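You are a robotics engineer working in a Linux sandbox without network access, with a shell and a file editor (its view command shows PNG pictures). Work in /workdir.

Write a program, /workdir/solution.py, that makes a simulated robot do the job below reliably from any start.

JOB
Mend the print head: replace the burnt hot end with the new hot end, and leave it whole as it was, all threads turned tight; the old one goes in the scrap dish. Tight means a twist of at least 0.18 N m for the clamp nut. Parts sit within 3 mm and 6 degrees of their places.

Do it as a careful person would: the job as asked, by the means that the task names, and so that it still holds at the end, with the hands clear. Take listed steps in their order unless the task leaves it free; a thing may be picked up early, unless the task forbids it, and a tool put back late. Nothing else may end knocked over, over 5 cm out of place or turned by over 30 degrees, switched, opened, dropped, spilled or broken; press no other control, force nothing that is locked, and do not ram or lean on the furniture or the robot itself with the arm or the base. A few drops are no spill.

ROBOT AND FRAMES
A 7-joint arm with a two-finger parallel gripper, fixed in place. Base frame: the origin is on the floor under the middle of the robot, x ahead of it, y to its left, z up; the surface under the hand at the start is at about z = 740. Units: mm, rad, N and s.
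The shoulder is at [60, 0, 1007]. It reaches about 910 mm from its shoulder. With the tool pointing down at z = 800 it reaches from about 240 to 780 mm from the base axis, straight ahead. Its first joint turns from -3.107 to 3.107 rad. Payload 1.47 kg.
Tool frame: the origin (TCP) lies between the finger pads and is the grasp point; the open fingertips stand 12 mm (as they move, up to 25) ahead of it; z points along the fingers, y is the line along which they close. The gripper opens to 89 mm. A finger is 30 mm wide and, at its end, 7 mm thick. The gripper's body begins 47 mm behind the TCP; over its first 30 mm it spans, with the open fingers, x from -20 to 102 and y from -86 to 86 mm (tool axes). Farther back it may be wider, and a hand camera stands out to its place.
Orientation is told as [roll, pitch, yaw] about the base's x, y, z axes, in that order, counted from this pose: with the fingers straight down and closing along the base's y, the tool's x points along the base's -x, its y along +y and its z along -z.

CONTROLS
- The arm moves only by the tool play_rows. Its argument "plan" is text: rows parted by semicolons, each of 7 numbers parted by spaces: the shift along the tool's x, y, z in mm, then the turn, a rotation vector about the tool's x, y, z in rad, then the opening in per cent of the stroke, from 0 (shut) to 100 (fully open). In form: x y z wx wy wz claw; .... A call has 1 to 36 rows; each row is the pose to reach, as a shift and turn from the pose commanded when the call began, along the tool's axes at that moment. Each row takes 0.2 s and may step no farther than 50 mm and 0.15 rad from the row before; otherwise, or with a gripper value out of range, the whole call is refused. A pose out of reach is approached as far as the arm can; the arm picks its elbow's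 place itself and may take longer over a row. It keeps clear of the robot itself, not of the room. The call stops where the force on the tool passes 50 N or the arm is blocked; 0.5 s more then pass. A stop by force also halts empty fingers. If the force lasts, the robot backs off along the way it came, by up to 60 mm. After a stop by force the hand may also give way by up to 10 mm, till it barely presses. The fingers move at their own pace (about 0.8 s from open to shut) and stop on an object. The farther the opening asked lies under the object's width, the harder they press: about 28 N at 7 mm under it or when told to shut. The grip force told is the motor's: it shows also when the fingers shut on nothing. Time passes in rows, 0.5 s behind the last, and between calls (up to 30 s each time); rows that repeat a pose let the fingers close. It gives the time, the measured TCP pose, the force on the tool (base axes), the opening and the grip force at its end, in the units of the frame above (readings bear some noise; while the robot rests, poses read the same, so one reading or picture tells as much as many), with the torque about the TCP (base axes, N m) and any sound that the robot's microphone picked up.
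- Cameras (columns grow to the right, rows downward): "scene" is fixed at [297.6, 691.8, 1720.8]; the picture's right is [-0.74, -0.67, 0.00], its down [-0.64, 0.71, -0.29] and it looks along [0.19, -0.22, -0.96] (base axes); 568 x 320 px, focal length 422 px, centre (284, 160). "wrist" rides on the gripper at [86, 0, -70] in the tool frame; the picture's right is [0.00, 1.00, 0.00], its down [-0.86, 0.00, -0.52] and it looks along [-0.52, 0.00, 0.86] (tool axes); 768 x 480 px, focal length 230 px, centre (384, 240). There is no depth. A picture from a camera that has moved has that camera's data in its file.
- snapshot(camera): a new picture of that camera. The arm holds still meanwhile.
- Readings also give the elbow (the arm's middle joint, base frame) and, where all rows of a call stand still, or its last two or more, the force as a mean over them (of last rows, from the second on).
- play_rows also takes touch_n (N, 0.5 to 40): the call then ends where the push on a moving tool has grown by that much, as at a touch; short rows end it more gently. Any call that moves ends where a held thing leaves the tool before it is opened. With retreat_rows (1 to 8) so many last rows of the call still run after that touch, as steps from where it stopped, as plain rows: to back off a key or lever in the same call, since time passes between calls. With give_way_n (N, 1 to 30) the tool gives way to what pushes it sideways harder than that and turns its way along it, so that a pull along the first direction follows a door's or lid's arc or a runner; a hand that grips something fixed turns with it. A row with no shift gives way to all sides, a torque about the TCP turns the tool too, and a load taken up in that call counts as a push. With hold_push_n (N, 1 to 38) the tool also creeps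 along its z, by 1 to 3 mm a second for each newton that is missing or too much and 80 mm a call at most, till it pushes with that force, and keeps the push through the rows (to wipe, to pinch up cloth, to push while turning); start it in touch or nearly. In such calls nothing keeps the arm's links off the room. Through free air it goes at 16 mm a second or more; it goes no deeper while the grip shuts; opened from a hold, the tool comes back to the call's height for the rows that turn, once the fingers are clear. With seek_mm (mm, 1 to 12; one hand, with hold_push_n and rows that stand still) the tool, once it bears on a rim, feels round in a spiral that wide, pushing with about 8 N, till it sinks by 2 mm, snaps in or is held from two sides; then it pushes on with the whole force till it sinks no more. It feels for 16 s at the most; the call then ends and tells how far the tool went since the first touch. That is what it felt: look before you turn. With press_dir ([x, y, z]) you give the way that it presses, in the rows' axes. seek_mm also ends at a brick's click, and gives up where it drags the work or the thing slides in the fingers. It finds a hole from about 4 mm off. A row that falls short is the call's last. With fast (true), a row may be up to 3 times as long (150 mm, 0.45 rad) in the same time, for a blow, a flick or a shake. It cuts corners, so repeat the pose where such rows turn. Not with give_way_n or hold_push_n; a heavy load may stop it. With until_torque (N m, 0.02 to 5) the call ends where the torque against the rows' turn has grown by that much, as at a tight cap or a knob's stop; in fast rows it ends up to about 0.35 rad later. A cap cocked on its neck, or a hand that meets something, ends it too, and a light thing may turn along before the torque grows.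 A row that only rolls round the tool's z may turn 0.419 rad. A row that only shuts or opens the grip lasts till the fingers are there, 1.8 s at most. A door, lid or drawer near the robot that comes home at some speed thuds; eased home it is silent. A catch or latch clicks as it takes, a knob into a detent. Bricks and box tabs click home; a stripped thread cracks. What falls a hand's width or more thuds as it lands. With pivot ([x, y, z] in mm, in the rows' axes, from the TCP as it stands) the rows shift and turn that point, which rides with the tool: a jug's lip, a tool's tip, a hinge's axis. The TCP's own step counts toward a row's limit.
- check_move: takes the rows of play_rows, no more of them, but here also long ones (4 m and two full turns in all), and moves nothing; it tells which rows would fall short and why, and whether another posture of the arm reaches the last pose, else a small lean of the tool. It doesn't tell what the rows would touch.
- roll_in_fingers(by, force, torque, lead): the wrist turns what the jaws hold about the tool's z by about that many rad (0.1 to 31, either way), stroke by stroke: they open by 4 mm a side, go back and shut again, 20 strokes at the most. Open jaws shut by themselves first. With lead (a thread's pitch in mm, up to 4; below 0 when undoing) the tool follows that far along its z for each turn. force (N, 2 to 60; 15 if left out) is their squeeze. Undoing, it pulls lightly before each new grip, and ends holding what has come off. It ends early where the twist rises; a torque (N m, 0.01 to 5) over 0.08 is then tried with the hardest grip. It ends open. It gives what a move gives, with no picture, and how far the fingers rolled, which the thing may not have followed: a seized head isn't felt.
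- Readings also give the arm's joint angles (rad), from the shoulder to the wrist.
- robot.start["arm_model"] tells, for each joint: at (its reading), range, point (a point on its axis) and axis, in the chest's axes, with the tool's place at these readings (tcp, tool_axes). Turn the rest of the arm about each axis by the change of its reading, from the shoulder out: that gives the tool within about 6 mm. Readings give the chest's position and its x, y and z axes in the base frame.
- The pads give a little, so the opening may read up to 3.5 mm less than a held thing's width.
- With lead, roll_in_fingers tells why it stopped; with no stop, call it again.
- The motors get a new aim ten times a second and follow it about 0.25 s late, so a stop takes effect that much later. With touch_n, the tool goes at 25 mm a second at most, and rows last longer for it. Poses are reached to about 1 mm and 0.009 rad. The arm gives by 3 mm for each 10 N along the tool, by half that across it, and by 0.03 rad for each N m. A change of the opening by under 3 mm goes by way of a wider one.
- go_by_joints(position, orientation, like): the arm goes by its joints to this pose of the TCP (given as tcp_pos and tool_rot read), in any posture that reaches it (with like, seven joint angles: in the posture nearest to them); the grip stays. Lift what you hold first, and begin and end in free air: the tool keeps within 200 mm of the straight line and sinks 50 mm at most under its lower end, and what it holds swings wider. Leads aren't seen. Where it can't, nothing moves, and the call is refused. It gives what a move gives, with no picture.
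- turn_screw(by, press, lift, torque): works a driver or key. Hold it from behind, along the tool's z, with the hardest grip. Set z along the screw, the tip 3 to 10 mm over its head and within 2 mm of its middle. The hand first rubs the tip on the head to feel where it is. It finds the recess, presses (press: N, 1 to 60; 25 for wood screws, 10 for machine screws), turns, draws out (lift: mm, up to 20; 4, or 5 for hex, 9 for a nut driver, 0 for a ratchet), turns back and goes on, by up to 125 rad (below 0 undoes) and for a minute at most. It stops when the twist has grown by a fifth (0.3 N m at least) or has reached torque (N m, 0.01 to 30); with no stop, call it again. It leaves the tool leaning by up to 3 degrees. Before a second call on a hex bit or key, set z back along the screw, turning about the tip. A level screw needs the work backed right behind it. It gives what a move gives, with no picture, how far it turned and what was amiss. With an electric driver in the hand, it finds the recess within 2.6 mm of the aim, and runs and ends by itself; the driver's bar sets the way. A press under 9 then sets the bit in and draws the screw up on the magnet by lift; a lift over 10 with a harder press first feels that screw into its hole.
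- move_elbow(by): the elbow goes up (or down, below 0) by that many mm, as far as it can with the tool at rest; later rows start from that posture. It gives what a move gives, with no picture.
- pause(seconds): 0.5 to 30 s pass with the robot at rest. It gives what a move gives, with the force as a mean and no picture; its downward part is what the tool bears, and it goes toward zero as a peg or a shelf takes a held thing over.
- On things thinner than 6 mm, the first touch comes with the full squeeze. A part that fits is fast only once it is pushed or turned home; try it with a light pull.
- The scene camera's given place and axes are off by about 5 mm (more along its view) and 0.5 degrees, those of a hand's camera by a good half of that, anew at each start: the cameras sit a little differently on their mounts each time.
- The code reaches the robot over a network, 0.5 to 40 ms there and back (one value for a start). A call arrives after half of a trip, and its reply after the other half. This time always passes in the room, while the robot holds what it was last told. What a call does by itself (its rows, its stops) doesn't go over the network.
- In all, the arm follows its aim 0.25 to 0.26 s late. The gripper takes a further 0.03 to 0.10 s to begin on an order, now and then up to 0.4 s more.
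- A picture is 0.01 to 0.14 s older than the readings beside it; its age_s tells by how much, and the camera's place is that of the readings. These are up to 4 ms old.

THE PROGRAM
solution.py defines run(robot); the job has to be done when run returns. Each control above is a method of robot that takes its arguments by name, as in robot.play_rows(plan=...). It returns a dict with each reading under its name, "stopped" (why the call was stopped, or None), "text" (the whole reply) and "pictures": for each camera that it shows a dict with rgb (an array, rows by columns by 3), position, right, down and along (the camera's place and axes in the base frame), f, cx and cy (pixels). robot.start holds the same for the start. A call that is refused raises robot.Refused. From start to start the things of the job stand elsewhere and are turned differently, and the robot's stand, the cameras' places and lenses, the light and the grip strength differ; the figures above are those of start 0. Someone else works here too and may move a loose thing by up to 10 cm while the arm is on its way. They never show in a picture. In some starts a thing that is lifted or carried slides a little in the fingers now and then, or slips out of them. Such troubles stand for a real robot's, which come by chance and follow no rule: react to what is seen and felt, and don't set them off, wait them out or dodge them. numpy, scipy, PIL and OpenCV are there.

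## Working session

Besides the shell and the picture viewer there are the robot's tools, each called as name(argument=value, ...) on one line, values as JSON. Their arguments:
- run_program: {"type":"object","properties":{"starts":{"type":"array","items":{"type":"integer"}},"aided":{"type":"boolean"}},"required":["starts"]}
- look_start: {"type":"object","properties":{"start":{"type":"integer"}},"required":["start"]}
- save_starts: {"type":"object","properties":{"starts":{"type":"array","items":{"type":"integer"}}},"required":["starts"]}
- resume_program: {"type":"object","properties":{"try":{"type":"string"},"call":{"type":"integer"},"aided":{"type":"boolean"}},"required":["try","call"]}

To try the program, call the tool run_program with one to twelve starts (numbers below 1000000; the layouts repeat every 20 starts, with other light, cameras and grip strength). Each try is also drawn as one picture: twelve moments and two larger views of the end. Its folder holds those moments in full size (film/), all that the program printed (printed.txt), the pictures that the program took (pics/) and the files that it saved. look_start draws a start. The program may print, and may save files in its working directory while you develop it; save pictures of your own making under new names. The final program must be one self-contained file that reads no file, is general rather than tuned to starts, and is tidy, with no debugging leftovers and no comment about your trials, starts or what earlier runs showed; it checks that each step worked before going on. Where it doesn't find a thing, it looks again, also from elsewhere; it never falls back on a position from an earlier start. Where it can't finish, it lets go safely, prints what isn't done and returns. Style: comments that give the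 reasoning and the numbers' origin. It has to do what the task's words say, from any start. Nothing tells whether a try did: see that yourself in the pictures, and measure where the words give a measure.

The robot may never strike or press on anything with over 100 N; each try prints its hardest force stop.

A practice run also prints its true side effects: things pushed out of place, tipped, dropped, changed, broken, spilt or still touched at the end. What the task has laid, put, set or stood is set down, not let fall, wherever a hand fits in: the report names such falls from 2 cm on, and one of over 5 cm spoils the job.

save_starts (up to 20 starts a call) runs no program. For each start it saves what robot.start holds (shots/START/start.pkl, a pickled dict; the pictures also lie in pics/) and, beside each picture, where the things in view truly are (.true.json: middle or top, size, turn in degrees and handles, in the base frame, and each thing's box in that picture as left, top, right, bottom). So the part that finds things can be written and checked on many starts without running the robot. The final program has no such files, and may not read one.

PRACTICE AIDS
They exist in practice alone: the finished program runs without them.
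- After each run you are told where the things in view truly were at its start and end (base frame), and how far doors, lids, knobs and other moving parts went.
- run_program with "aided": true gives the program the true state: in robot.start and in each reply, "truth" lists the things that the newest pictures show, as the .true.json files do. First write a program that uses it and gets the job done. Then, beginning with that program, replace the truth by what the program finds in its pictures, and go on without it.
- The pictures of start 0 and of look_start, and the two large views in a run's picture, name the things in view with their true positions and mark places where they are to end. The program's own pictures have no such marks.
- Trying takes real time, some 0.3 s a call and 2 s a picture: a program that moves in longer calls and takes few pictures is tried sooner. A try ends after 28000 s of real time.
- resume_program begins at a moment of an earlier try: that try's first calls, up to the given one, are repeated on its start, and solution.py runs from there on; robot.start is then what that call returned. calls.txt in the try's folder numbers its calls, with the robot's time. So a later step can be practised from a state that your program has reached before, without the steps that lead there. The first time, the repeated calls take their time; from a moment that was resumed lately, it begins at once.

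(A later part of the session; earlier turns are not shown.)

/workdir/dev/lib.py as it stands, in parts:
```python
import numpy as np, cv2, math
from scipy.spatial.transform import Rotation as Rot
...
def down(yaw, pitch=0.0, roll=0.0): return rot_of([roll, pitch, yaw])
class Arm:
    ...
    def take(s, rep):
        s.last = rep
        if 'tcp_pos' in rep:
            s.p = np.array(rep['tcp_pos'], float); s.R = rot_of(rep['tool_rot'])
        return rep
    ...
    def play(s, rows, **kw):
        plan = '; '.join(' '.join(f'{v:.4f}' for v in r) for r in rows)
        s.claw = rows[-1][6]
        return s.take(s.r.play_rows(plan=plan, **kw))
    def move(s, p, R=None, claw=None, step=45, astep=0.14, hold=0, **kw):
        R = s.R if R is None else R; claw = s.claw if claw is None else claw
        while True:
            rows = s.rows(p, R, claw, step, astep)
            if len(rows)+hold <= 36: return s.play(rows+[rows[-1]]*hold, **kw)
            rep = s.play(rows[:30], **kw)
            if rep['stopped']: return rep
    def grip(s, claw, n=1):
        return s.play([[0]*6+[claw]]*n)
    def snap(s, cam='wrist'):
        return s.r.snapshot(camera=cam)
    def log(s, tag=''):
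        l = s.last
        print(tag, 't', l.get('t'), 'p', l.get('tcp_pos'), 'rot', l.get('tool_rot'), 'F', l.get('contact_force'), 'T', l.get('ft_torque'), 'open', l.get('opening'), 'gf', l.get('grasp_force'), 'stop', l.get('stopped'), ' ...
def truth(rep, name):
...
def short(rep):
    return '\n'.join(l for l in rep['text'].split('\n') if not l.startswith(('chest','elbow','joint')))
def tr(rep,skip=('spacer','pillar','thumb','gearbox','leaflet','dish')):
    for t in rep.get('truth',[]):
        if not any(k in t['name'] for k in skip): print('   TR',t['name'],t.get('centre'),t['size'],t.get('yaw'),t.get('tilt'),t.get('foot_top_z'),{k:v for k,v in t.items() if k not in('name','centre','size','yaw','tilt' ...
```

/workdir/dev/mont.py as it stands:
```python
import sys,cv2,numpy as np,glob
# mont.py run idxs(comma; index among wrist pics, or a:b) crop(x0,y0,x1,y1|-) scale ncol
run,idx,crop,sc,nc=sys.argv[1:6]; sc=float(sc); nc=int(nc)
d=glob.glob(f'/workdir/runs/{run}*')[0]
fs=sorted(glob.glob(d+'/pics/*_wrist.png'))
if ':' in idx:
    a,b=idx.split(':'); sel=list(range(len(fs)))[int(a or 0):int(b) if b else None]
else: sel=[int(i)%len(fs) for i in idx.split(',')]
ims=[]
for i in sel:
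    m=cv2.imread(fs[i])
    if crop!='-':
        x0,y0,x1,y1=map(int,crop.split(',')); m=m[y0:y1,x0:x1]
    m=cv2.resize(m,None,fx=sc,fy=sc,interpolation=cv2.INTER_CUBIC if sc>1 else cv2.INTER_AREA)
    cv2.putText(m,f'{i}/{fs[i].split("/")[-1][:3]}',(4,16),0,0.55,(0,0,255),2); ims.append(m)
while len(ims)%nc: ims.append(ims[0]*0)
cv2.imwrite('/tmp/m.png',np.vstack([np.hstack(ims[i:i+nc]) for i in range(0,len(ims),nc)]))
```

View /tmp/m.png

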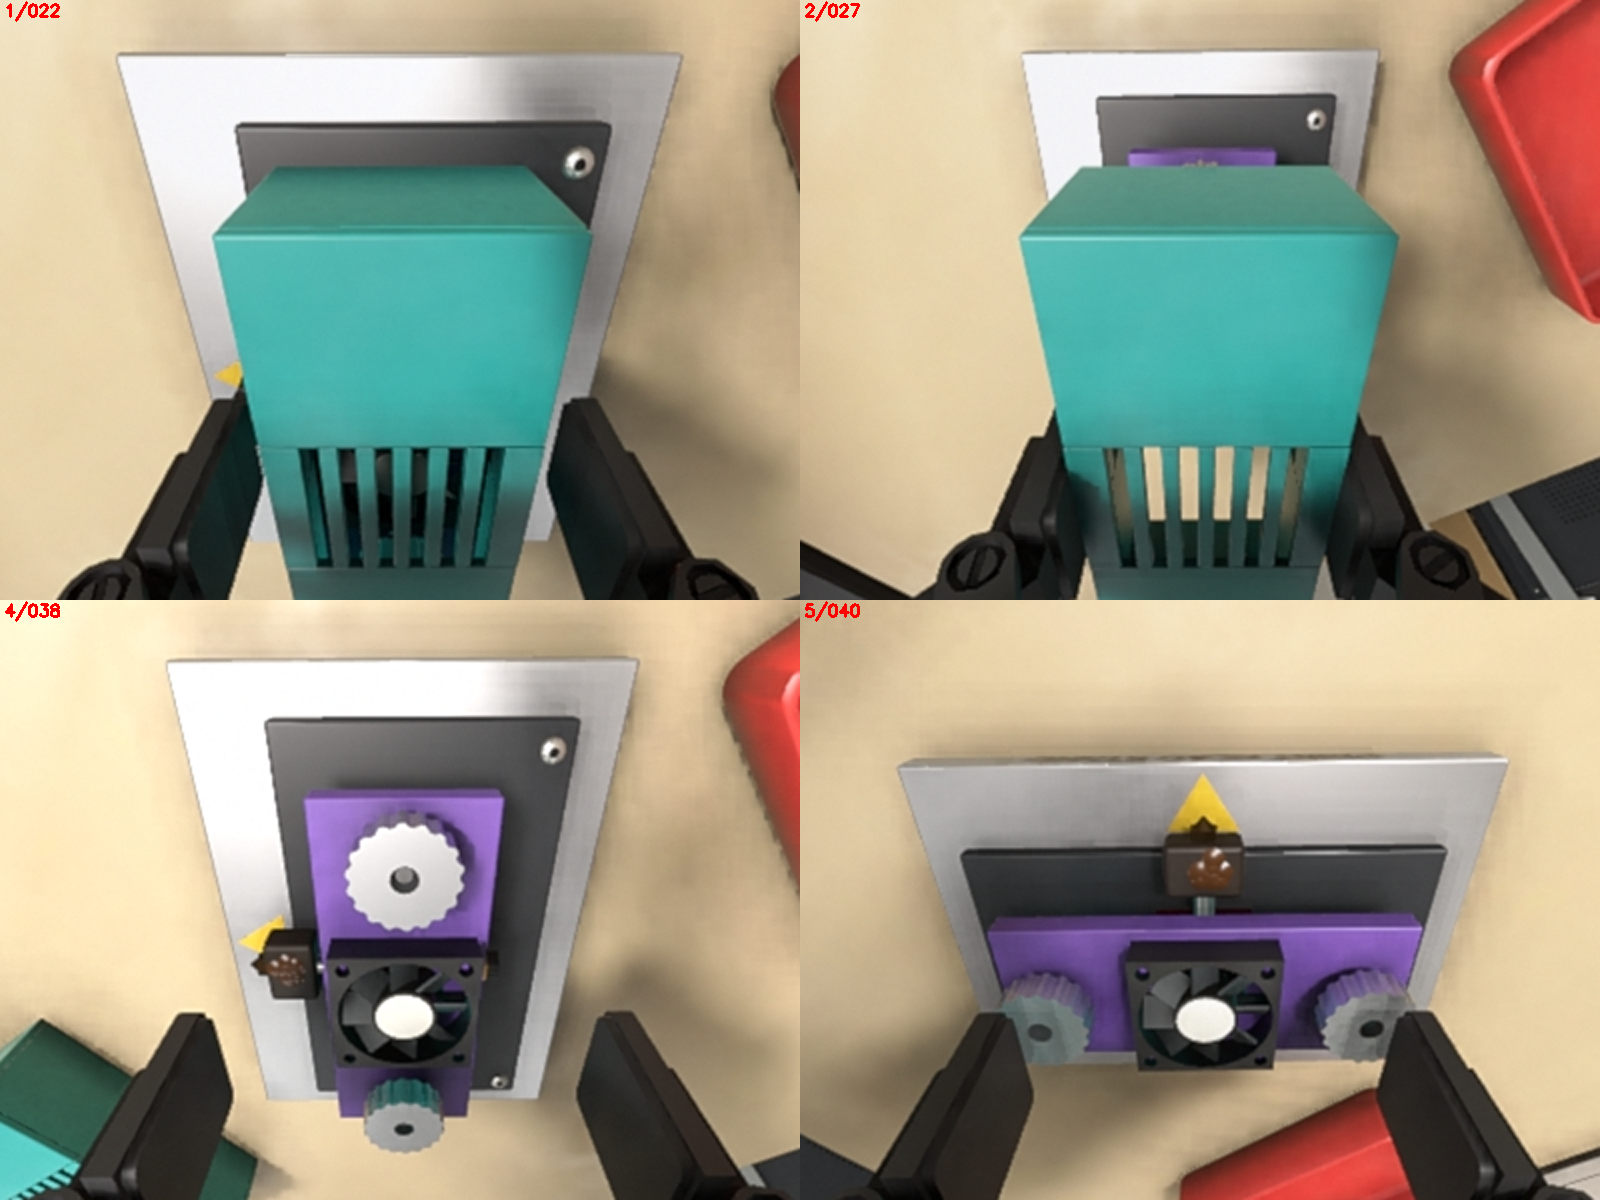

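```bash
cd /workdir; python3 - <<'E'
s=open('dev/lib.py').read()
s=s.replace("import numpy as np, cv2, math","import numpy as np, cv2, math, builtins\n_LOG=open('log.txt','w')\ndef print(*a): builtins.print(*a,file=_LOG,flush=True)")
s=s.replace(", 'q', l.get('joint angles'))",", l.get('heard',''))")
open('dev/lib.py','w').write(s)
E
cat > dev/e3.py <<'E'
def run(robot):
    a = Arm(robot)
    print(list(robot.start.keys()))
    c=np.array([527.,13,765]); sy=math.radians(-126); R=down(sy)
    a.move([c[0],c[1],830],R,100); a.log('0')
    for k in range(3): a.play([[0,0,0,0,0,0,100]]); a.log('zero')
    for k in range(6): a.play([[0.3,0,0,0,0,0,100]]); a.log('x.3')
    for k in range(4): a.play([[0,0,1,0,0,0,100]]); a.log('z1')
    for k in range(3):
        a.play([[0,0,-10,0,0,0,100]]); a.log('z-10')
        a.play([[0,0,10,0,0,0,100]]); a.log('z10')
    for k in range(2):
        a.play([[0,0,-j,0,0,0,100] for j in range(1,11)]); a.log('z-10 slow')
        a.play([[0,0,j,0,0,0,100] for j in range(1,11)]); a.log('z10 slow')
    for k in range(3):
        a.play([[0,20,0,0,0,0,100]]); a.log('y20')
        a.play([[0,-20,0,0,0,0,100]]); a.log('y-20')
    for k in range(3): a.take(robot.pause(seconds=1)); a.log('pause')
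    for k in range(3): a.play([[0,0,0,0,0,0.003,100]]); a.log('rz.003')
E
cat dev/lib.py dev/e3.py > solution.py
```

```text
(no output)
```

resume_program(try="004_start1", call=35, aided=true)

```text
start 1: the program ran to its end; ended at 93 s after 36 calls; force stops 0; side effects: none; picture: runs/005_start1/film.png
truly, at the start (base frame, mm): print head stand middle [527.0, 13.0, 765.0], turned -126.0 degrees; new hot end middle [529.0, 304.0, 747.0], turned -122.0 degrees; clamp bar middle [527.0, 13.0, 780.0], turned -126.0 degrees; cooling fan middle [527.0, 13.0, 785.0], turned -126.0 degrees; fan cowl middle [527.0, 13.0, 779.0], turned -126.0 degrees; burnt hot end middle [519.0, 19.0, 765.0], turned -126.0 degrees; dish top [687.0, -32.0, 744.0], turned -87.0 degrees; scrap dish middle [687.0, -32.0, 754.0], turned -87.0 degrees; print head leaflet middle [855.0, 56.0, 873.0], turned -89.0 degrees
truly, at the end (base frame, mm): print head stand middle [527.0, 13.0, 765.0], turned -126.0 degrees; new hot end middle [529.0, 304.0, 747.0], turned -122.0 degrees; clamp bar middle [527.0, 13.0, 780.0], turned -126.0 degrees; cooling fan middle [527.0, 13.0, 785.0], turned -126.0 degrees; clamp nut middle [552.0, 49.0, 787.0], turned -126.0 degrees; clamp nut middle [501.0, -23.0, 787.0], turned -126.0 degrees; fan cowl middle [351.0, 1.0, 761.0], turned -90.0 degrees; burnt hot end middle [519.0, 19.0, 765.0], turned -126.0 degrees; dish top [687.0, -32.0, 744.0], turned -87.0 degrees; scrap dish middle [687.0, -32.0, 754.0], turned -87.0 degrees; print head leaflet middle [855.0, 56.0, 873.0], turned -89.0 degrees
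```

```bash
cd /workdir; d=$(ls -d runs/* | tail -1); echo $d; ls $d; sed 's/ F .*//' $d/log.txt
```

```text
runs/005_start1
calls.txt
film
film.png
log.txt
pics
printed.txt
solution.py
['stopped', 'text', 't', 'tcp_pos', 'tool_rot', 'contact_force', 'ft_torque', 'opening', 'grasp_force', 'joint angles', 'elbow', 'chest position', 'chest axes', 'taken', 'truth', 'pictures', 'arm_model']
0 t 57.5 p [526.6, 12.5, 830.3] rot [0.0, -0.002, -2.199]
zero t 58.2 p [526.8, 12.5, 830.1] rot [-0.002, -0.002, -2.201]
zero t 59.0 p [526.8, 12.5, 830.1] rot [-0.002, -0.002, -2.201]
zero t 59.7 p [526.8, 12.5, 830.1] rot [-0.002, -0.002, -2.201]
x.3 t 60.5 p [526.8, 12.5, 830.1] rot [-0.002, -0.002, -2.201]
x.3 t 61.2 p [526.8, 12.5, 830.1] rot [-0.002, -0.002, -2.201]
x.3 t 61.9 p [527.3, 13.6, 829.9] rot [-0.002, -0.002, -2.201]
x.3 t 62.7 p [527.3, 13.5, 829.8] rot [-0.002, -0.002, -2.201]
x.3 t 63.4 p [527.3, 13.5, 829.9] rot [-0.002, -0.002, -2.201]
x.3 t 64.1 p [527.6, 14.4, 830.2] rot [-0.002, -0.002, -2.201]
z1 t 64.9 p [527.3, 13.4, 829.1] rot [-0.002, -0.002, -2.201]
z1 t 65.6 p [528.3, 14.1, 828.0] rot [-0.002, -0.004, -2.201]
z1 t 66.3 p [527.8, 13.7, 827.9] rot [0.0, -0.002, -2.201]
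z1 t 67.1 p [528.5, 13.9, 825.4] rot [-0.002, -0.004, -2.201]
z-10 t 67.8 p [527.6, 14.0, 835.9] rot [-0.002, -0.002, -2.201]
z10 t 68.5 p [528.1, 13.8, 826.3] rot [-0.002, -0.002, -2.201]
z-10 t 69.3 p [528.0, 13.7, 835.8] rot [-0.002, -0.002, -2.201]
z10 t 70.0 p [527.5, 14.2, 826.5] rot [0.0, -0.002, -2.201]
z-10 t 70.7 p [528.6, 13.6, 836.1] rot [-0.002, -0.002, -2.201]
z10 t 71.5 p [528.7, 14.0, 827.5] rot [0.0, -0.002, -2.201]
z-10 slow t 74.0 p [527.8, 14.0, 836.0] rot [-0.002, -0.002, -2.201]
z10 slow t 76.5 p [527.6, 14.4, 826.7] rot [-0.002, -0.002, -2.201]
z-10 slow t 79.1 p [528.7, 13.7, 835.6] rot [-0.002, -0.002, -2.201]
z10 slow t 81.6 p [527.0, 13.4, 826.0] rot [-0.002, -0.002, -2.201]
y20 t 82.4 p [544.1, 2.9, 825.5] rot [-0.003, -0.004, -2.201]
y-20 t 83.1 p [527.8, 15.7, 825.9] rot [0.0, -0.002, -2.203]
y20 t 83.8 p [543.1, 3.2, 825.7] rot [-0.002, -0.003, -2.201]
y-20 t 84.6 p [527.6, 14.7, 825.9] rot [0.0, -0.002, -2.202]
y20 t 85.3 p [542.9, 2.7, 825.9] rot [-0.002, -0.004, -2.201]
y-20 t 86.2 p [526.9, 14.8, 825.0] rot [0.0, -0.002, -2.201]
pause t 87.7 p [527.2, 14.8, 825.1] rot [-0.002, -0.002, -2.201]
pause t 89.2 p [527.2, 14.8, 825.1] rot [-0.002, -0.002, -2.201]
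pause t 90.8 p [527.2, 14.9, 825.1] rot [-0.002, -0.002, -2.201]
rz.003 t 91.5 p [527.2, 14.8, 825.1] rot [-0.002, -0.002, -2.201]
rz.003 t 92.2 p [527.2, 14.9, 825.1] rot [-0.002, -0.002, -2.201]
rz.003 t 93.0 p [528.2, 14.3, 826.4] rot [0.0, -0.002, -2.209]
```

```bash
cd /workdir; cat > dev/e3.py <<'E'
import pickle
def run(robot):
    a = Arm(robot)
    c=np.array([527.,13,765]); sy=math.radians(-126); R=down(sy)
    a.move([c[0],c[1],815],R,100); a.log('0')
    out=[]
    for k in range(10):
        a.play([[0,0,-10,0,0,0,100],[0,0,0,0,0,0,100]]); a.log('z10')
        s=a.snap(); out.append((a.last['tcp_pos'],a.last['tool_rot'],a.last['joint angles'],s['pictures']['wrist']))
    print({k:v for k,v in s.items() if k not in('pictures','truth')})
    pickle.dump(out,open('o.pkl','wb'))
E
cat dev/lib.py dev/e3.py > solution.py
```

```text
(no output)
```

resume_program(try="004_start1", call=35)

```text
start 1: the program ran to its end; ended at 68 s after 21 calls; force stops 0; side effects: none; picture: runs/006_start1/film.png
truly, at the start (base frame, mm): print head stand middle [527.0, 13.0, 765.0], turned -126.0 degrees; new hot end middle [529.0, 304.0, 747.0], turned -122.0 degrees; clamp bar middle [527.0, 13.0, 780.0], turned -126.0 degrees; cooling fan middle [527.0, 13.0, 785.0], turned -126.0 degrees; fan cowl middle [527.0, 13.0, 779.0], turned -126.0 degrees; burnt hot end middle [519.0, 19.0, 765.0], turned -126.0 degrees; dish top [687.0, -32.0, 744.0], turned -87.0 degrees; scrap dish middle [687.0, -32.0, 754.0], turned -87.0 degrees; print head leaflet middle [855.0, 56.0, 873.0], turned -89.0 degrees
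truly, at the end (base frame, mm): print head stand middle [527.0, 13.0, 765.0], turned -126.0 degrees; new hot end middle [529.0, 304.0, 747.0], turned -122.0 degrees; clamp bar middle [527.0, 13.0, 780.0], turned -126.0 degrees; cooling fan middle [527.0, 13.0, 785.0], turned -126.0 degrees; clamp nut middle [552.0, 49.0, 787.0], turned -126.0 degrees; clamp nut middle [501.0, -23.0, 787.0], turned -126.0 degrees; fan cowl middle [351.0, 1.0, 761.0], turned -90.0 degrees; burnt hot end middle [519.0, 19.0, 765.0], turned -126.0 degrees; dish top [687.0, -32.0, 744.0], turned -87.0 degrees; scrap dish middle [687.0, -32.0, 754.0], turned -87.0 degrees; print head leaflet middle [855.0, 56.0, 873.0], turned -89.0 degrees
```

```bash
cd /workdir; d=$(ls -d runs/* | tail -1); tail -1 $d/log.txt; python3 - <<E
import pickle,cv2,numpy as np
o=pickle.load(open('$d/o.pkl','rb'))
def g(p): return cv2.cvtColor(p['rgb'],cv2.COLOR_RGB2GRAY).astype(np.float32)
ref=o[0][3]; T=g(ref)[150:250,330:440]
X=np.array([552,49,787.])
def pr(p):
    d=X-p['position']; return np.array([d@p['right'],d@p['down']])/(d@p['along'])*p['f']
for p,r,q,pic in o:
    W=np.array([[1,0,330],[0,1,150]],np.float32)
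    _,W=cv2.findTransformECC(T,g(pic),W,cv2.MOTION_TRANSLATION)
    print(p,r,q,pic['position'],'seen',np.round(W[:,2]-[330,150],2),'pred',np.round(pr(pic)-pr(ref),2))
E
```

```text
{'stopped': None, 'text': 'taken', 'taken': ''}
[525.6, 12.5, 815.3] [0.002, -0.002, -2.2] [0.157, 0.223, -0.131, 2.244, 0.042, 0.675, -0.944] [576.4  82.4 885.6] seen [ 0. -0.] pred [0. 0.]
[526.1, 12.3, 815.6] [0.002, -0.002, -2.2] [0.155, 0.223, -0.129, 2.243, 0.042, 0.677, -0.944] [576.9  82.2 886. ] seen [-1.14 -0.19] pred [-1.18 -0.02]
[527.4, 12.2, 815.8] [0.002, -0.002, -2.2] [0.155, 0.227, -0.129, 2.239, 0.042, 0.677, -0.946] [577.9  82.1 885.7] seen [-3.25  0.99] pred [-3.19  1.26]
[527.0, 12.5, 815.5] [0.002, -0.002, -2.2] [0.154, 0.227, -0.127, 2.241, 0.042, 0.677, -0.944] [577.5  82.4 885.5] seen [-1.97  1.21] pred [-2.    1.39]
[525.9, 11.8, 816.1] [0.002, -0.002, -2.2] [0.152, 0.223, -0.127, 2.244, 0.04, 0.677, -0.944] [576.6  81.7 886.1] seen [-1.22 -1.16] pred [-1.33 -1.28]
[526.2, 12.0, 816.8] [0.002, -0.002, -2.2] [0.152, 0.222, -0.126, 2.243, 0.04, 0.679, -0.944] [576.9  81.8 887. ] seen [-1.63 -1.38] pred [-1.81 -1.48]
[526.7, 12.0, 816.4] [0.002, -0.002, -2.2] [0.15, 0.223, -0.124, 2.241, 0.04, 0.679, -0.944] [577.1  81.9 886.3] seen [-2.28 -0.52] pred [-1.94 -0.58]
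[526.0, 11.5, 816.2] [0.002, -0.002, -2.2] [0.148, 0.222, -0.124, 2.244, 0.04, 0.679, -0.944] [576.6  81.1 886.4] seen [-1.87 -2.33] pred [-2.   -2.43]
[526.4, 12.8, 816.0] [0.002, -0.002, -2.2] [0.15, 0.223, -0.122, 2.243, 0.038, 0.677, -0.942] [576.6  82.3 885.9] seen [-0.96  0.45] pred [-0.49 -0.11]
[526.6, 12.1, 815.6] [0.002, -0.002, -2.201] [0.147, 0.225, -0.122, 2.243, 0.038, 0.677, -0.942] [577.   81.8 885.7] seen [-2.13  0.23] pred [-1.85 -0.22]
```

```bash
cd /workdir; cat > dev/e4.py <<'E'
c=np.array([526.6,12.8,0]); sy=math.radians(-126); R=down(sy)
ex=np.array([math.cos(sy),math.sin(sy),0]); ey=np.array([-ex[1],ex[0],0]); Z=np.array([0,0,1.])
def S(x,y,z): return c+x*ex+y*ey+z*Z
def pct(mm): return mm/0.889
def run(robot):
    a = Arm(robot)
    a.move(S(0,0,830),R,pct(54))
    a.move(S(0,0,806.5),R,step=8); a.log('at'); a.snap()
    a.grip(0,1); a.log('grip')
    for z in (808,810,812,815,820):
        a.move(S(0,0,z),R,step=1); a.log('lift')
    a.move(S(0,0,850),R,step=10); tr(a.snap())
    a.move([400,120,850],down(-math.pi/2),step=30)
    a.move([400,120,775],step=20)
    a.move([400,120,760],step=2,touch_n=3); a.log('set')
    a.grip(pct(54),1); a.move([400,120,790]); a.snap()
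    a.move([400,120,850])
    a.move(S(44,0,850),R,pct(40)); a.move(S(44,0,825),R); a.snap()
    a.move(S(44,0,807.5),R,step=8); a.log('nut'); a.snap()
    for k in range(3):
        rep=a.take(robot.roll_in_fingers(by=-12.56,force=30,lead=-1.0,torque=1.0)); print(short(rep)); tr(a.snap(),skip=('spacer','pillar','thumb','gearbox','leaflet','dish','hot','fan','bar','stand'))
        if rep['opening']<27: break
E
cat dev/lib.py dev/e4.py > solution.py
```

```text
(no output)
```

resume_program(try="004_start1", call=35, aided=true)

```text
start 1: the program ran to its end; ended at 264 s after 29 calls; force stops 0; side effects: none; picture: runs/007_start1/film.png
truly, at the start (base frame, mm): print head stand middle [527.0, 13.0, 765.0], turned -126.0 degrees; new hot end middle [529.0, 304.0, 747.0], turned -122.0 degrees; clamp bar middle [527.0, 13.0, 780.0], turned -126.0 degrees; cooling fan middle [527.0, 13.0, 785.0], turned -126.0 degrees; fan cowl middle [527.0, 13.0, 779.0], turned -126.0 degrees; burnt hot end middle [519.0, 19.0, 765.0], turned -126.0 degrees; dish top [687.0, -32.0, 744.0], turned -87.0 degrees; scrap dish middle [687.0, -32.0, 754.0], turned -87.0 degrees; print head leaflet middle [855.0, 56.0, 873.0], turned -89.0 degrees
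truly, at the end (base frame, mm): print head stand middle [526.0, 13.0, 765.0], turned -126.0 degrees; new hot end middle [529.0, 304.0, 747.0], turned -122.0 degrees; clamp bar middle [527.0, 13.0, 780.0], turned -126.0 degrees; cooling fan middle [402.0, 120.0, 745.0], turned -90.0 degrees; clamp nut middle [552.0, 48.0, 787.0], turned -126.0 degrees; clamp nut middle [501.0, -23.0, 793.0], turned -128.0 degrees; fan cowl middle [351.0, 1.0, 761.0], turned -90.0 degrees; burnt hot end middle [519.0, 18.0, 765.0], turned -126.0 degrees; dish top [687.0, -32.0, 744.0], turned -87.0 degrees; scrap dish middle [687.0, -32.0, 754.0], turned -87.0 degrees; print head leaflet middle [855.0, 56.0, 873.0], turned -89.0 degrees
```

```bash
cd /workdir; d=$(ls -d runs/* | tail -1); echo $d; cat $d/log.txt | cut -c1-260; tail -8 $d/calls.txt; python3 dev/mont.py $(basename $d) 1: 234,120,534,360 1.6 3
```

```text
runs/007_start1
at t 59.1 p [526.1, 13.3, 806.4] rot [0.0, -0.003, -2.201] F [0.2, 0.7, -0.7] T [0.0, 0.0, -0.01] open 54.1 gf 0.1 stop None 
grip t 60.9 p [526.2, 13.1, 806.5] rot [0.002, -0.003, -2.201] F [-0.2, -0.2, 0.8] T [0.02, 0.0, 0.0] open 39.9 gf 27.2 stop None 
lift t 61.8 p [527.1, 12.9, 807.8] rot [-0.002, 0.005, -2.201] F [0.2, 0.2, 0.5] T [0.0, 0.01, -0.01] open 39.9 gf 27.6 stop None 
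lift t 63.0 p [526.7, 12.6, 810.5] rot [0.002, -0.002, -2.201] F [0.6, 0.1, 0.2] T [0.0, -0.01, 0.02] open 39.9 gf 27.9 stop None 
lift t 63.9 p [526.2, 12.7, 811.5] rot [0.0, -0.004, -2.192] F [0.1, 0.6, 0.5] T [0.0, 0.01, 0.01] open 39.9 gf 27.7 stop None 
lift t 65.2 p [526.0, 12.3, 815.6] rot [-0.002, 0.005, -2.201] F [-0.4, -0.2, -0.9] T [0.0, 0.02, 0.0] open 39.9 gf 27.4 stop None 
lift t 66.8 p [526.8, 12.7, 820.6] rot [0.002, -0.002, -2.201] F [0.2, -0.3, 0.0] T [-0.01, -0.01, 0.02] open 39.9 gf 27.7 stop None 
   TR print head stand [527.0, 13.0, 765.0] [170.0, 120.0, 51.0] -126.0 0 [740.0, 791.0] 
   TR new hot end [529.0, 304.0, 747.0] [30.0, 79.0, 14.0] -122.0 0 [740.0, 754.0] 
   TR clamp bar [527.0, 13.0, 780.0] [116.0, 46.0, 16.0] -126.0 0 [772.0, 788.0] 
   TR cooling fan [527.0, 12.0, 828.0] [40.0, 40.0, 10.0] -126.0 0 [823.0, 833.0] 
   TR clamp nut [552.0, 49.0, 787.0] [26.0, 26.0, 14.0] -126.0 0 [780.0, 794.0] 
   TR fan cowl [351.0, 1.0, 761.0] [127.0, 56.0, 42.0] -90.0 0 [740.0, 782.0] 
   TR burnt hot end [519.0, 19.0, 765.0] [30.0, 79.0, 14.0] -126.0 0 [758.0, 772.0] 
set t 72.9 p [401.4, 120.0, 766.9] rot [-0.003, 0.003, -1.572] F [0.0, 0.3, 0.3] T [-0.01, -0.01, 0.0] open 39.9 gf 27.7 stop stopped in row 6: the force on the tool changed by as much as was asked; the commanded pose now lies on the row's line, as far along a
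nut t 79.2 p [499.9, -21.8, 807.6] rot [0.005, -0.002, -2.198] F [0.7, -0.6, -0.2] T [-0.02, -0.03, 0.01] open 40.3 gf 0.1 stop None 
t: 139.6
tcp_pos: [500.5, -22.2, 810.7]
tool_rot: [0.016, 0.004, -2.201]
contact_force: [-0.2, 0.4, -0.6]
mean force: [0.16, 0.03, 0.18]
ft_torque: [-0.02, 0.02, -0.02]
opening: 39.0
grasp_force: 0.1
fingers rolled: -12.566
strokes: 6
   TR clamp nut [552.0, 49.0, 787.0] [26.0, 26.0, 14.0] -126.0 0 [780.0, 794.0] 
   TR clamp nut [501.0, -23.0, 789.0] [26.0, 26.0, 14.0] -126.0 0 [782.0, 796.0] 
t: 201.0
tcp_pos: [500.0, -22.2, 812.6]
tool_rot: [0.026, 0.005, -2.204]
contact_force: [0.6, 0.7, 0.5]
mean force: [-0.02, 0.05, -0.14]
ft_torque: [-0.02, 0.03, 0.01]
opening: 39.0
grasp_force: 0.0
fingers rolled: -12.566
strokes: 6
   TR clamp nut [552.0, 49.0, 787.0] [26.0, 26.0, 14.0] -126.0 0 [780.0, 794.0] 
   TR clamp nut [501.0, -23.0, 791.0] [26.0, 26.0, 14.0] -127.0 0 [784.0, 798.0] 
t: 264.3
tcp_pos: [500.2, -22.6, 814.9]
tool_rot: [0.021, 0.004, -2.199]
contact_force: [0.3, 1.0, 0.1]
mean force: [-0.02, 0.07, 0.19]
ft_torque: [-0.02, -0.02, 0.01]
opening: 40.2
grasp_force: 0.1
fingers rolled: -12.566
strokes: 6
   TR clamp nut [552.0, 48.0, 787.0] [26.0, 26.0, 14.0] -126.0 0 [780.0, 794.0] 
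   TR clamp nut [501.0, -23.0, 793.0] [26.0, 26.0, 14.0] -128.0 0 [786.0, 800.0] 
57 79.2 s play_rows
58 79.2 s snapshot
59 139.6 s roll_in_fingers
60 139.7 s snapshot
61 201.0 s roll_in_fingers
62 201.0 s snapshot
63 264.3 s roll_in_fingers
64 264.3 s snapshot
```

View /tmp/m.png

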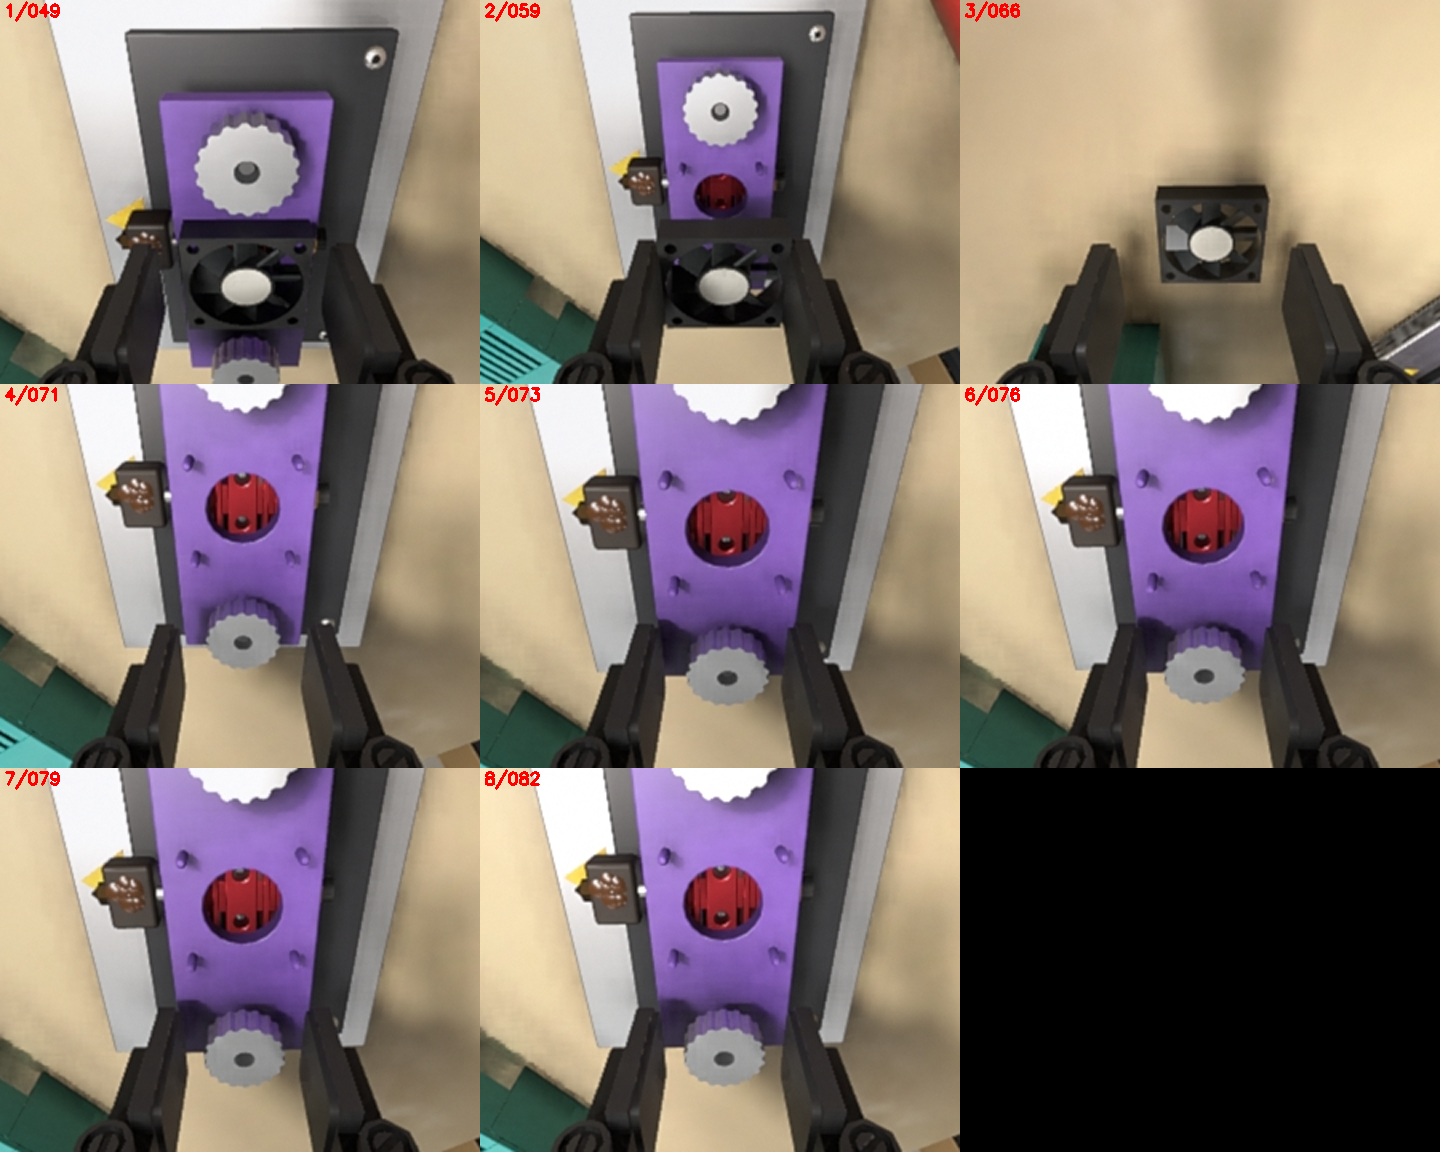

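```bash
cd /workdir; cat > dev/geo.py <<'E'
c=np.array([526.5,12.7,0]); sy=math.radians(-126); R=down(sy)
ex=np.array([math.cos(sy),math.sin(sy),0]); ey=np.array([-ex[1],ex[0],0]); Z=np.array([0,0,1.])
def S(x,y,z): return c+x*ex+y*ey+z*Z
def pct(mm): return mm/0.889
def only(rep,*names):
    for t in rep.get('truth',[]):
        if any(k in t['name'] for k in names): print('   TR',t['name'],t.get('centre'),t.get('yaw'),t.get('tilt'),t.get('foot_top_z'))
def one(rep): return ' | '.join(short(rep).split('\n'))
E
cat > dev/e5.py <<'E'
def run(robot):
    a = Arm(robot)
    for k in range(6):
        rep=a.take(robot.roll_in_fingers(by=-6.28,force=30,lead=-1.0,torque=1.0)); print(one(rep)); only(a.snap(),'clamp nut','stand')
        if rep['opening']<27: break
    a.claw=0
    a.move(a.p+15*Z,step=3); a.log('lift'); only(a.snap(),'clamp nut')
    a.move([400,200,850],down(-math.pi/2),step=30)
    a.move([400,200,778],step=20)
    a.move([400,200,760],step=2,touch_n=3); a.log('set')
    a.grip(pct(40),1); a.move([400,200,790]); only(a.snap(),'clamp nut')
    a.move([400,200,850])
    a.move(S(-44,0,850),R,pct(40)); a.move(S(-44,0,825),R); a.snap()
    a.move(S(-44,0,807.5),R,step=8); a.log('nut'); a.snap()
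    for k in range(6):
        rep=a.take(robot.roll_in_fingers(by=-31,force=15,lead=-1.0,torque=1.0)); print(one(rep)); only(a.snap(),'clamp nut','stand')
        if rep['opening']<27: break
E
cat dev/lib.py dev/geo.py dev/e5.py > solution.py
```

```text
(no output)
```

resume_program(try="007_start1", call=64, aided=true)

```text
start 1: the program ran to its end; ended at 474 s after 22 calls; force stops 0; side effects: ph nut0 is still touched; picture: runs/008_start1/film.png
truly, at the start (base frame, mm): print head stand middle [527.0, 13.0, 765.0], turned -126.0 degrees; new hot end middle [529.0, 304.0, 747.0], turned -122.0 degrees; clamp bar middle [527.0, 13.0, 780.0], turned -126.0 degrees; cooling fan middle [527.0, 13.0, 785.0], turned -126.0 degrees; fan cowl middle [527.0, 13.0, 779.0], turned -126.0 degrees; burnt hot end middle [519.0, 19.0, 765.0], turned -126.0 degrees; dish top [687.0, -32.0, 744.0], turned -87.0 degrees; scrap dish middle [687.0, -32.0, 754.0], turned -87.0 degrees; print head leaflet middle [855.0, 56.0, 873.0], turned -89.0 degrees
truly, at the end (base frame, mm): print head stand middle [526.0, 13.0, 765.0], turned -126.0 degrees; new hot end middle [529.0, 304.0, 747.0], turned -122.0 degrees; clamp bar middle [525.0, 13.0, 780.0], turned -126.0 degrees; cooling fan middle [401.0, 120.0, 745.0], turned -90.0 degrees; clamp nut middle [552.0, 49.0, 798.0], turned 23.0 degrees; clamp nut middle [400.0, 200.0, 747.0], turned 86.0 degrees; fan cowl middle [351.0, 1.0, 761.0], turned -90.0 degrees; burnt hot end middle [518.0, 19.0, 765.0], turned -125.0 degrees; dish top [687.0, -32.0, 744.0], turned -87.0 degrees; scrap dish middle [687.0, -32.0, 754.0], turned -87.0 degrees; print head leaflet middle [855.0, 56.0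, 873.0], turned -89.0 degrees; short spacer middle [545.0, 460.0, 745.0], turned -90.0 degrees; long spacer middle [595.0, 460.0, 751.0], turned -90.0 degrees; thumb nut middle [650.0, 460.0, 747.0], turned -90.0 degrees
```

```bash
cd /workdir; d=$(ls -d runs/* | tail -1); echo $d; cat $d/log.txt | cut -c1-420; tail -3 $d/calls.txt; python3 dev/mont.py $(basename $d) 9: 234,120,534,360 1.3 4
```

```text
runs/008_start1
t: 280.5 | tcp_pos: [501.1, -23.2, 819.5] | tool_rot: [0.007, 0.007, -0.457] | contact_force: [0.1, -0.6, 0.4] | ft_torque: [0.03, 0.0, -0.05] | opening: 26.0 | grasp_force: 27.8 | fingers rolled: -4.887 | strokes: 3 | stopped: it has come off its thread and is still held
   TR print head stand [526.0, 13.0, 765.0] -126.0 0 [740.0, 791.0]
   TR clamp nut [552.0, 48.0, 787.0] -126.0 0 [780.0, 794.0]
   TR clamp nut [501.0, -23.0, 798.0] 150.0 1 [791.0, 806.0]
lift t 282.3 p [500.3, -23.0, 834.6] rot [0.007, 0.005, -0.458] F [0.0, -0.1, -0.3] T [-0.01, -0.01, 0.03] open 26.0 gf 28.1 stop None 
   TR clamp nut [552.0, 48.0, 787.0] -126.0 0 [780.0, 794.0]
   TR clamp nut [500.0, -23.0, 813.0] 150.0 1 [806.0, 821.0]
set t 288.1 p [400.2, 200.6, 768.0] rot [-0.002, 0.003, -1.566] F [-0.6, 0.2, -0.1] T [-0.01, 0.01, 0.02] open 26.0 gf 28.3 stop stopped in row 7: the force on the tool changed by as much as was asked; the commanded pose now lies on the row's line, as far along as the tool got 
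   TR clamp nut [552.0, 48.0, 787.0] -126.0 0 [780.0, 794.0]
   TR clamp nut [400.0, 200.0, 747.0] 86.0 0 [740.0, 754.0]
nut t 294.2 p [552.0, 50.3, 807.2] rot [0.002, 0.0, -2.203] F [0.3, 0.4, 0.0] T [0.0, 0.01, 0.0] open 39.8 gf 0.0 stop None 
t: 357.6 | tcp_pos: [552.0, 49.4, 809.8] | tool_rot: [-0.01, 0.005, 0.417] | contact_force: [-0.1, -0.1, 0.6] | mean force: [-0.11, -0.15, -0.09] | ft_torque: [-0.01, 0.01, 0.05] | opening: 38.8 | grasp_force: 0.0 | fingers rolled: -15.184 | strokes: 6
   TR print head stand [526.0, 13.0, 765.0] -126.0 0 [740.0, 791.0]
   TR clamp nut [552.0, 49.0, 789.0] 25.0 0 [782.0, 796.0]
   TR clamp nut [400.0, 200.0, 747.0] 86.0 0 [740.0, 754.0]
t: 430.6 | tcp_pos: [552.0, 49.2, 812.6] | tool_rot: [-0.009, 0.002, 0.419] | contact_force: [0.2, -0.1, -0.7] | mean force: [0.26, -0.2, -0.12] | ft_torque: [-0.01, -0.02, 0.0] | opening: 38.8 | grasp_force: 0.0 | fingers rolled: -15.708 | strokes: 6
   TR print head stand [526.0, 13.0, 765.0] -126.0 0 [740.0, 791.0]
   TR clamp nut [552.0, 49.0, 792.0] -156.0 0 [785.0, 799.0]
   TR clamp nut [400.0, 200.0, 747.0] 86.0 0 [740.0, 754.0]
t: 474.0 | tcp_pos: [551.6, 49.1, 818.8] | tool_rot: [-0.005, -0.004, 0.419] | contact_force: [0.0, 0.2, -0.1] | ft_torque: [-0.02, 0.0, 0.03] | opening: 26.3 | grasp_force: 28.2 | fingers rolled: -9.425 | strokes: 4 | stopped: it has come off its thread and is still held
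   TR print head stand [526.0, 13.0, 765.0] -126.0 0 [740.0, 791.0]
   TR clamp nut [552.0, 49.0, 798.0] 23.0 1 [791.0, 805.0]
   TR clamp nut [400.0, 200.0, 747.0] 86.0 0 [740.0, 754.0]
84 430.6 s snapshot
85 474.0 s roll_in_fingers
86 474.1 s snapshotTraceback (most recent call last):
  File "/workdir/dev/mont.py", line 17, in <module>
    cv2.imwrite('/tmp/m.png',np.vstack([np.hstack(ims[i:i+nc]) for i in range(0,len(ims),nc)]))
                             ~~~~~~~~~^^^^^^^^^^^^^^^^^^^^^^^^^^^^^^^^^^^^^^^^^^^^^^^^^^^^^^^^
    return _nx.concatenate(arrs, 0, dtype=dtype, casting=casting)
           ~~~~~~~~~~~~~~~^^^^^^^^^^^^^^^^^^^^^^^^^^^^^^^^^^^^^^^
ValueError: need at least one array to concatenate
```

View /tmp/m.png

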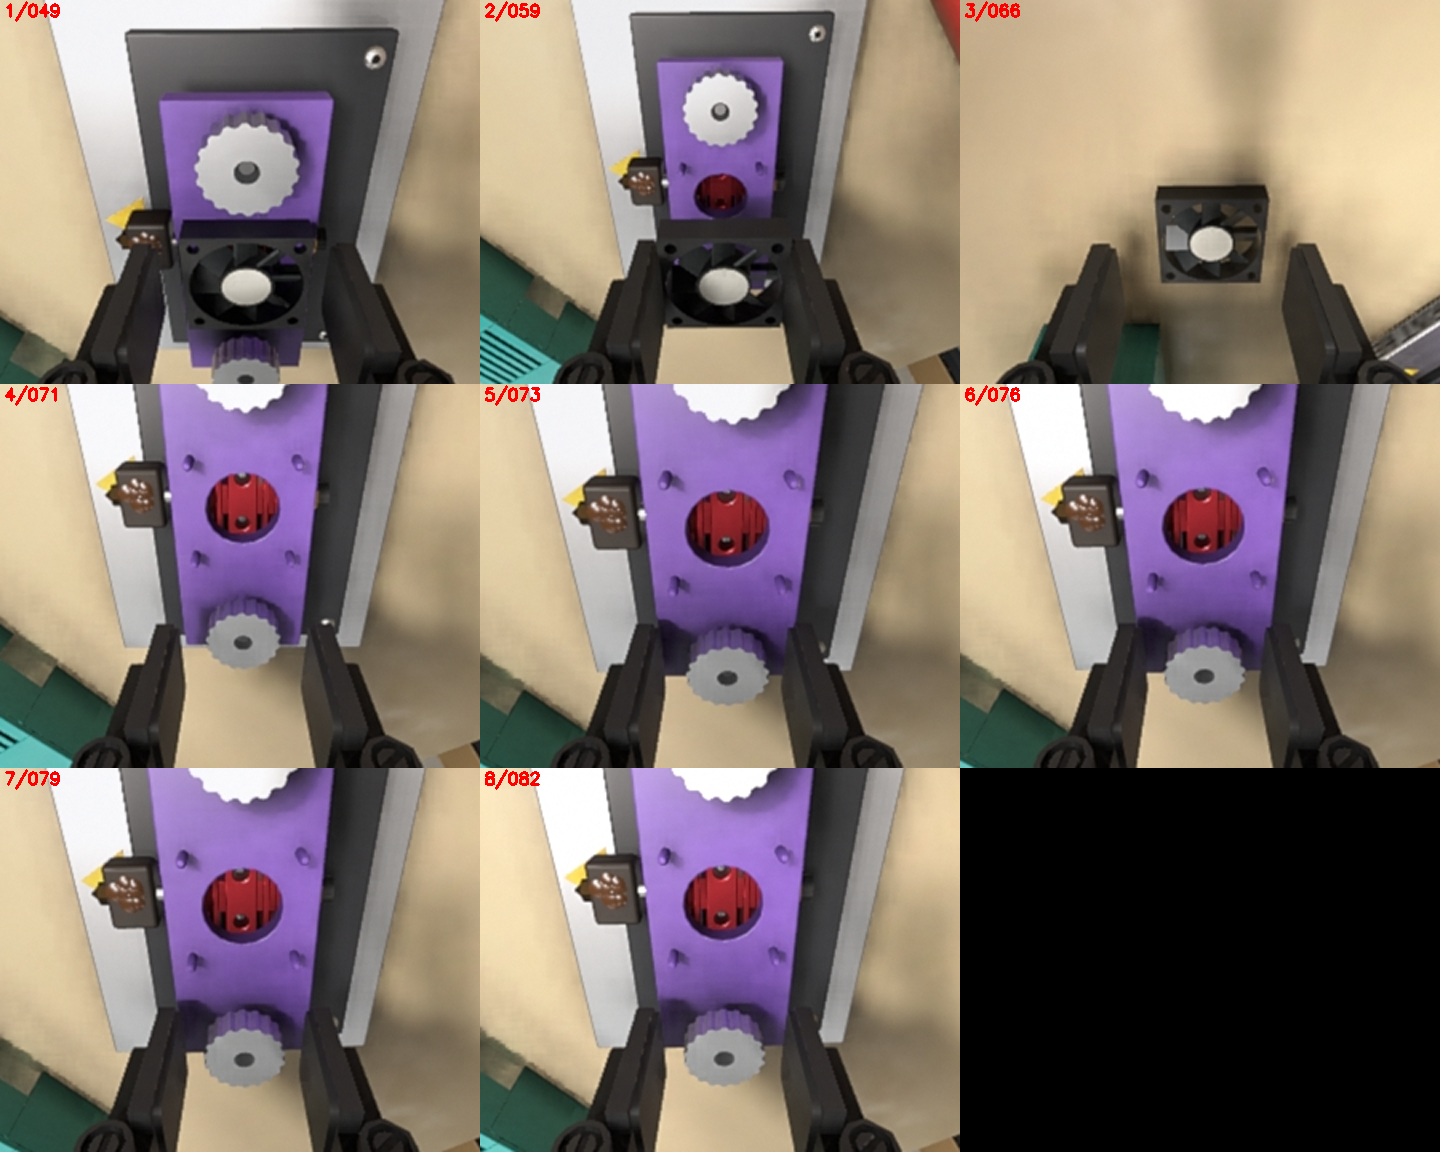

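```bash
cd /workdir; cat > dev/e6.py <<'E'
def setdown(a,xy,z,R,op):
    a.move([xy[0],xy[1],850],R,step=30)
    a.move([xy[0],xy[1],z+8],step=20)
    a.move([xy[0],xy[1],z-8],step=2,touch_n=3); a.log('set')
    a.grip(pct(op),1); a.move([xy[0],xy[1],z+25]); s=a.snap()
    a.move([xy[0],xy[1],850]); return s
def run(robot):
    a = Arm(robot); a.claw=0
    a.move(a.p+25*Z,step=5); a.log('lift'); a.snap()
    only(setdown(a,(400,260),768,down(-math.pi/2),40),'clamp nut')
    a.move(S(0,0,850),R,pct(60)); a.move(S(0,0,815),R); only(a.snap(),'bar','stand','burnt')
    a.move(S(0,0,797.5),R,step=8); a.log('bar'); a.snap()
    a.grip(0,1); a.log('grip')
    for z in (800,804,808,812,820):
        a.move(S(0,0,z),R,step=1.5); a.log('lift')
    only(a.snap(),'bar','stand','burnt')
    a.move(S(0,0,850),R,step=10)
    only(setdown(a,(470,190),765,down(-math.pi/2),60),'bar')
    R2=down(sy-math.pi/2)
    a.move(S(0,0,850),R2,pct(44)); a.move(S(0,0,810),R2); only(a.snap(),'stand','burnt')
    a.move(S(0,0,786),R2,step=8); a.log('he'); a.snap()
    a.grip(0,1); a.log('grip')
    for z in (788,791,795,800,805):
        a.move(S(0,0,z),R2,step=1.5); a.log('lift')
    only(a.snap(),'stand','burnt')
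    a.move(S(0,0,850),R2,step=10)
    only(setdown(a,(687,-32),772,down(math.radians(-87)),44),'burnt')
    for yaw in (sy+math.pi/2,sy,sy-math.pi/2,sy-math.pi):
        a.move(S(0,0,850),down(yaw),100); a.snap()
        a.move(S(0,0,808),down(yaw),100); a.snap()
        a.move(S(0,0,850),down(yaw),100)
    a.move(S(0,0,850),R2,100); a.move(S(0,0,850),R,100)
    hy=math.radians(-122); h=np.array([529,304,0.])+10*np.array([-math.sin(hy),math.cos(hy),0])
    Rh=down(hy-math.pi/2)
    a.move(h+850*Z,Rh,pct(44)); a.move(h+795*Z); only(a.snap(),'new')
    a.move(h+768*Z,step=8); a.log('new'); a.snap()
    a.grip(0,1); a.log('grip'); a.move(h+850*Z,step=20); only(a.snap(),'new')
    a.move(S(0,0,850),R2); a.move(S(0,0,805),R2,step=20); only(a.snap(),'new','stand'); a.log('hover')
E
cat dev/lib.py dev/geo.py dev/e6.py > solution.py
```

```text
(no output)
```

resume_program(try="008_start1", call=86, aided=true)

```text
start 1: the program ran to its end; ended at 564 s after 82 calls; force stops 0; side effects: ph hot end is still touched; picture: runs/009_start1/film.png
truly, at the start (base frame, mm): print head stand middle [527.0, 13.0, 765.0], turned -126.0 degrees; new hot end middle [529.0, 304.0, 747.0], turned -122.0 degrees; clamp bar middle [527.0, 13.0, 780.0], turned -126.0 degrees; cooling fan middle [527.0, 13.0, 785.0], turned -126.0 degrees; fan cowl middle [527.0, 13.0, 779.0], turned -126.0 degrees; burnt hot end middle [519.0, 19.0, 765.0], turned -126.0 degrees; dish top [687.0, -32.0, 744.0], turned -87.0 degrees; scrap dish middle [687.0, -32.0, 754.0], turned -87.0 degrees; print head leaflet middle [855.0, 56.0, 873.0], turned -89.0 degrees
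truly, at the end (base frame, mm): print head stand middle [526.0, 13.0, 765.0], turned -126.0 degrees; new hot end middle [518.0, 18.0, 784.0], turned -126.0 degrees; clamp bar middle [471.0, 189.0, 748.0], turned -90.0 degrees; cooling fan middle [401.0, 120.0, 745.0], turned -90.0 degrees; clamp nut middle [401.0, 260.0, 747.0], turned -90.0 degrees; clamp nut middle [400.0, 200.0, 747.0], turned 86.0 degrees; fan cowl middle [351.0, 1.0, 761.0], turned -90.0 degrees; burnt hot end middle [688.0, -41.0, 751.0], turned 3.0 degrees; scrap dish middle [687.0, -32.0, 754.0], turned -87.0 degrees; print head leaflet middle [855.0, 56.0, 873.0], turned -89.0 degrees
```

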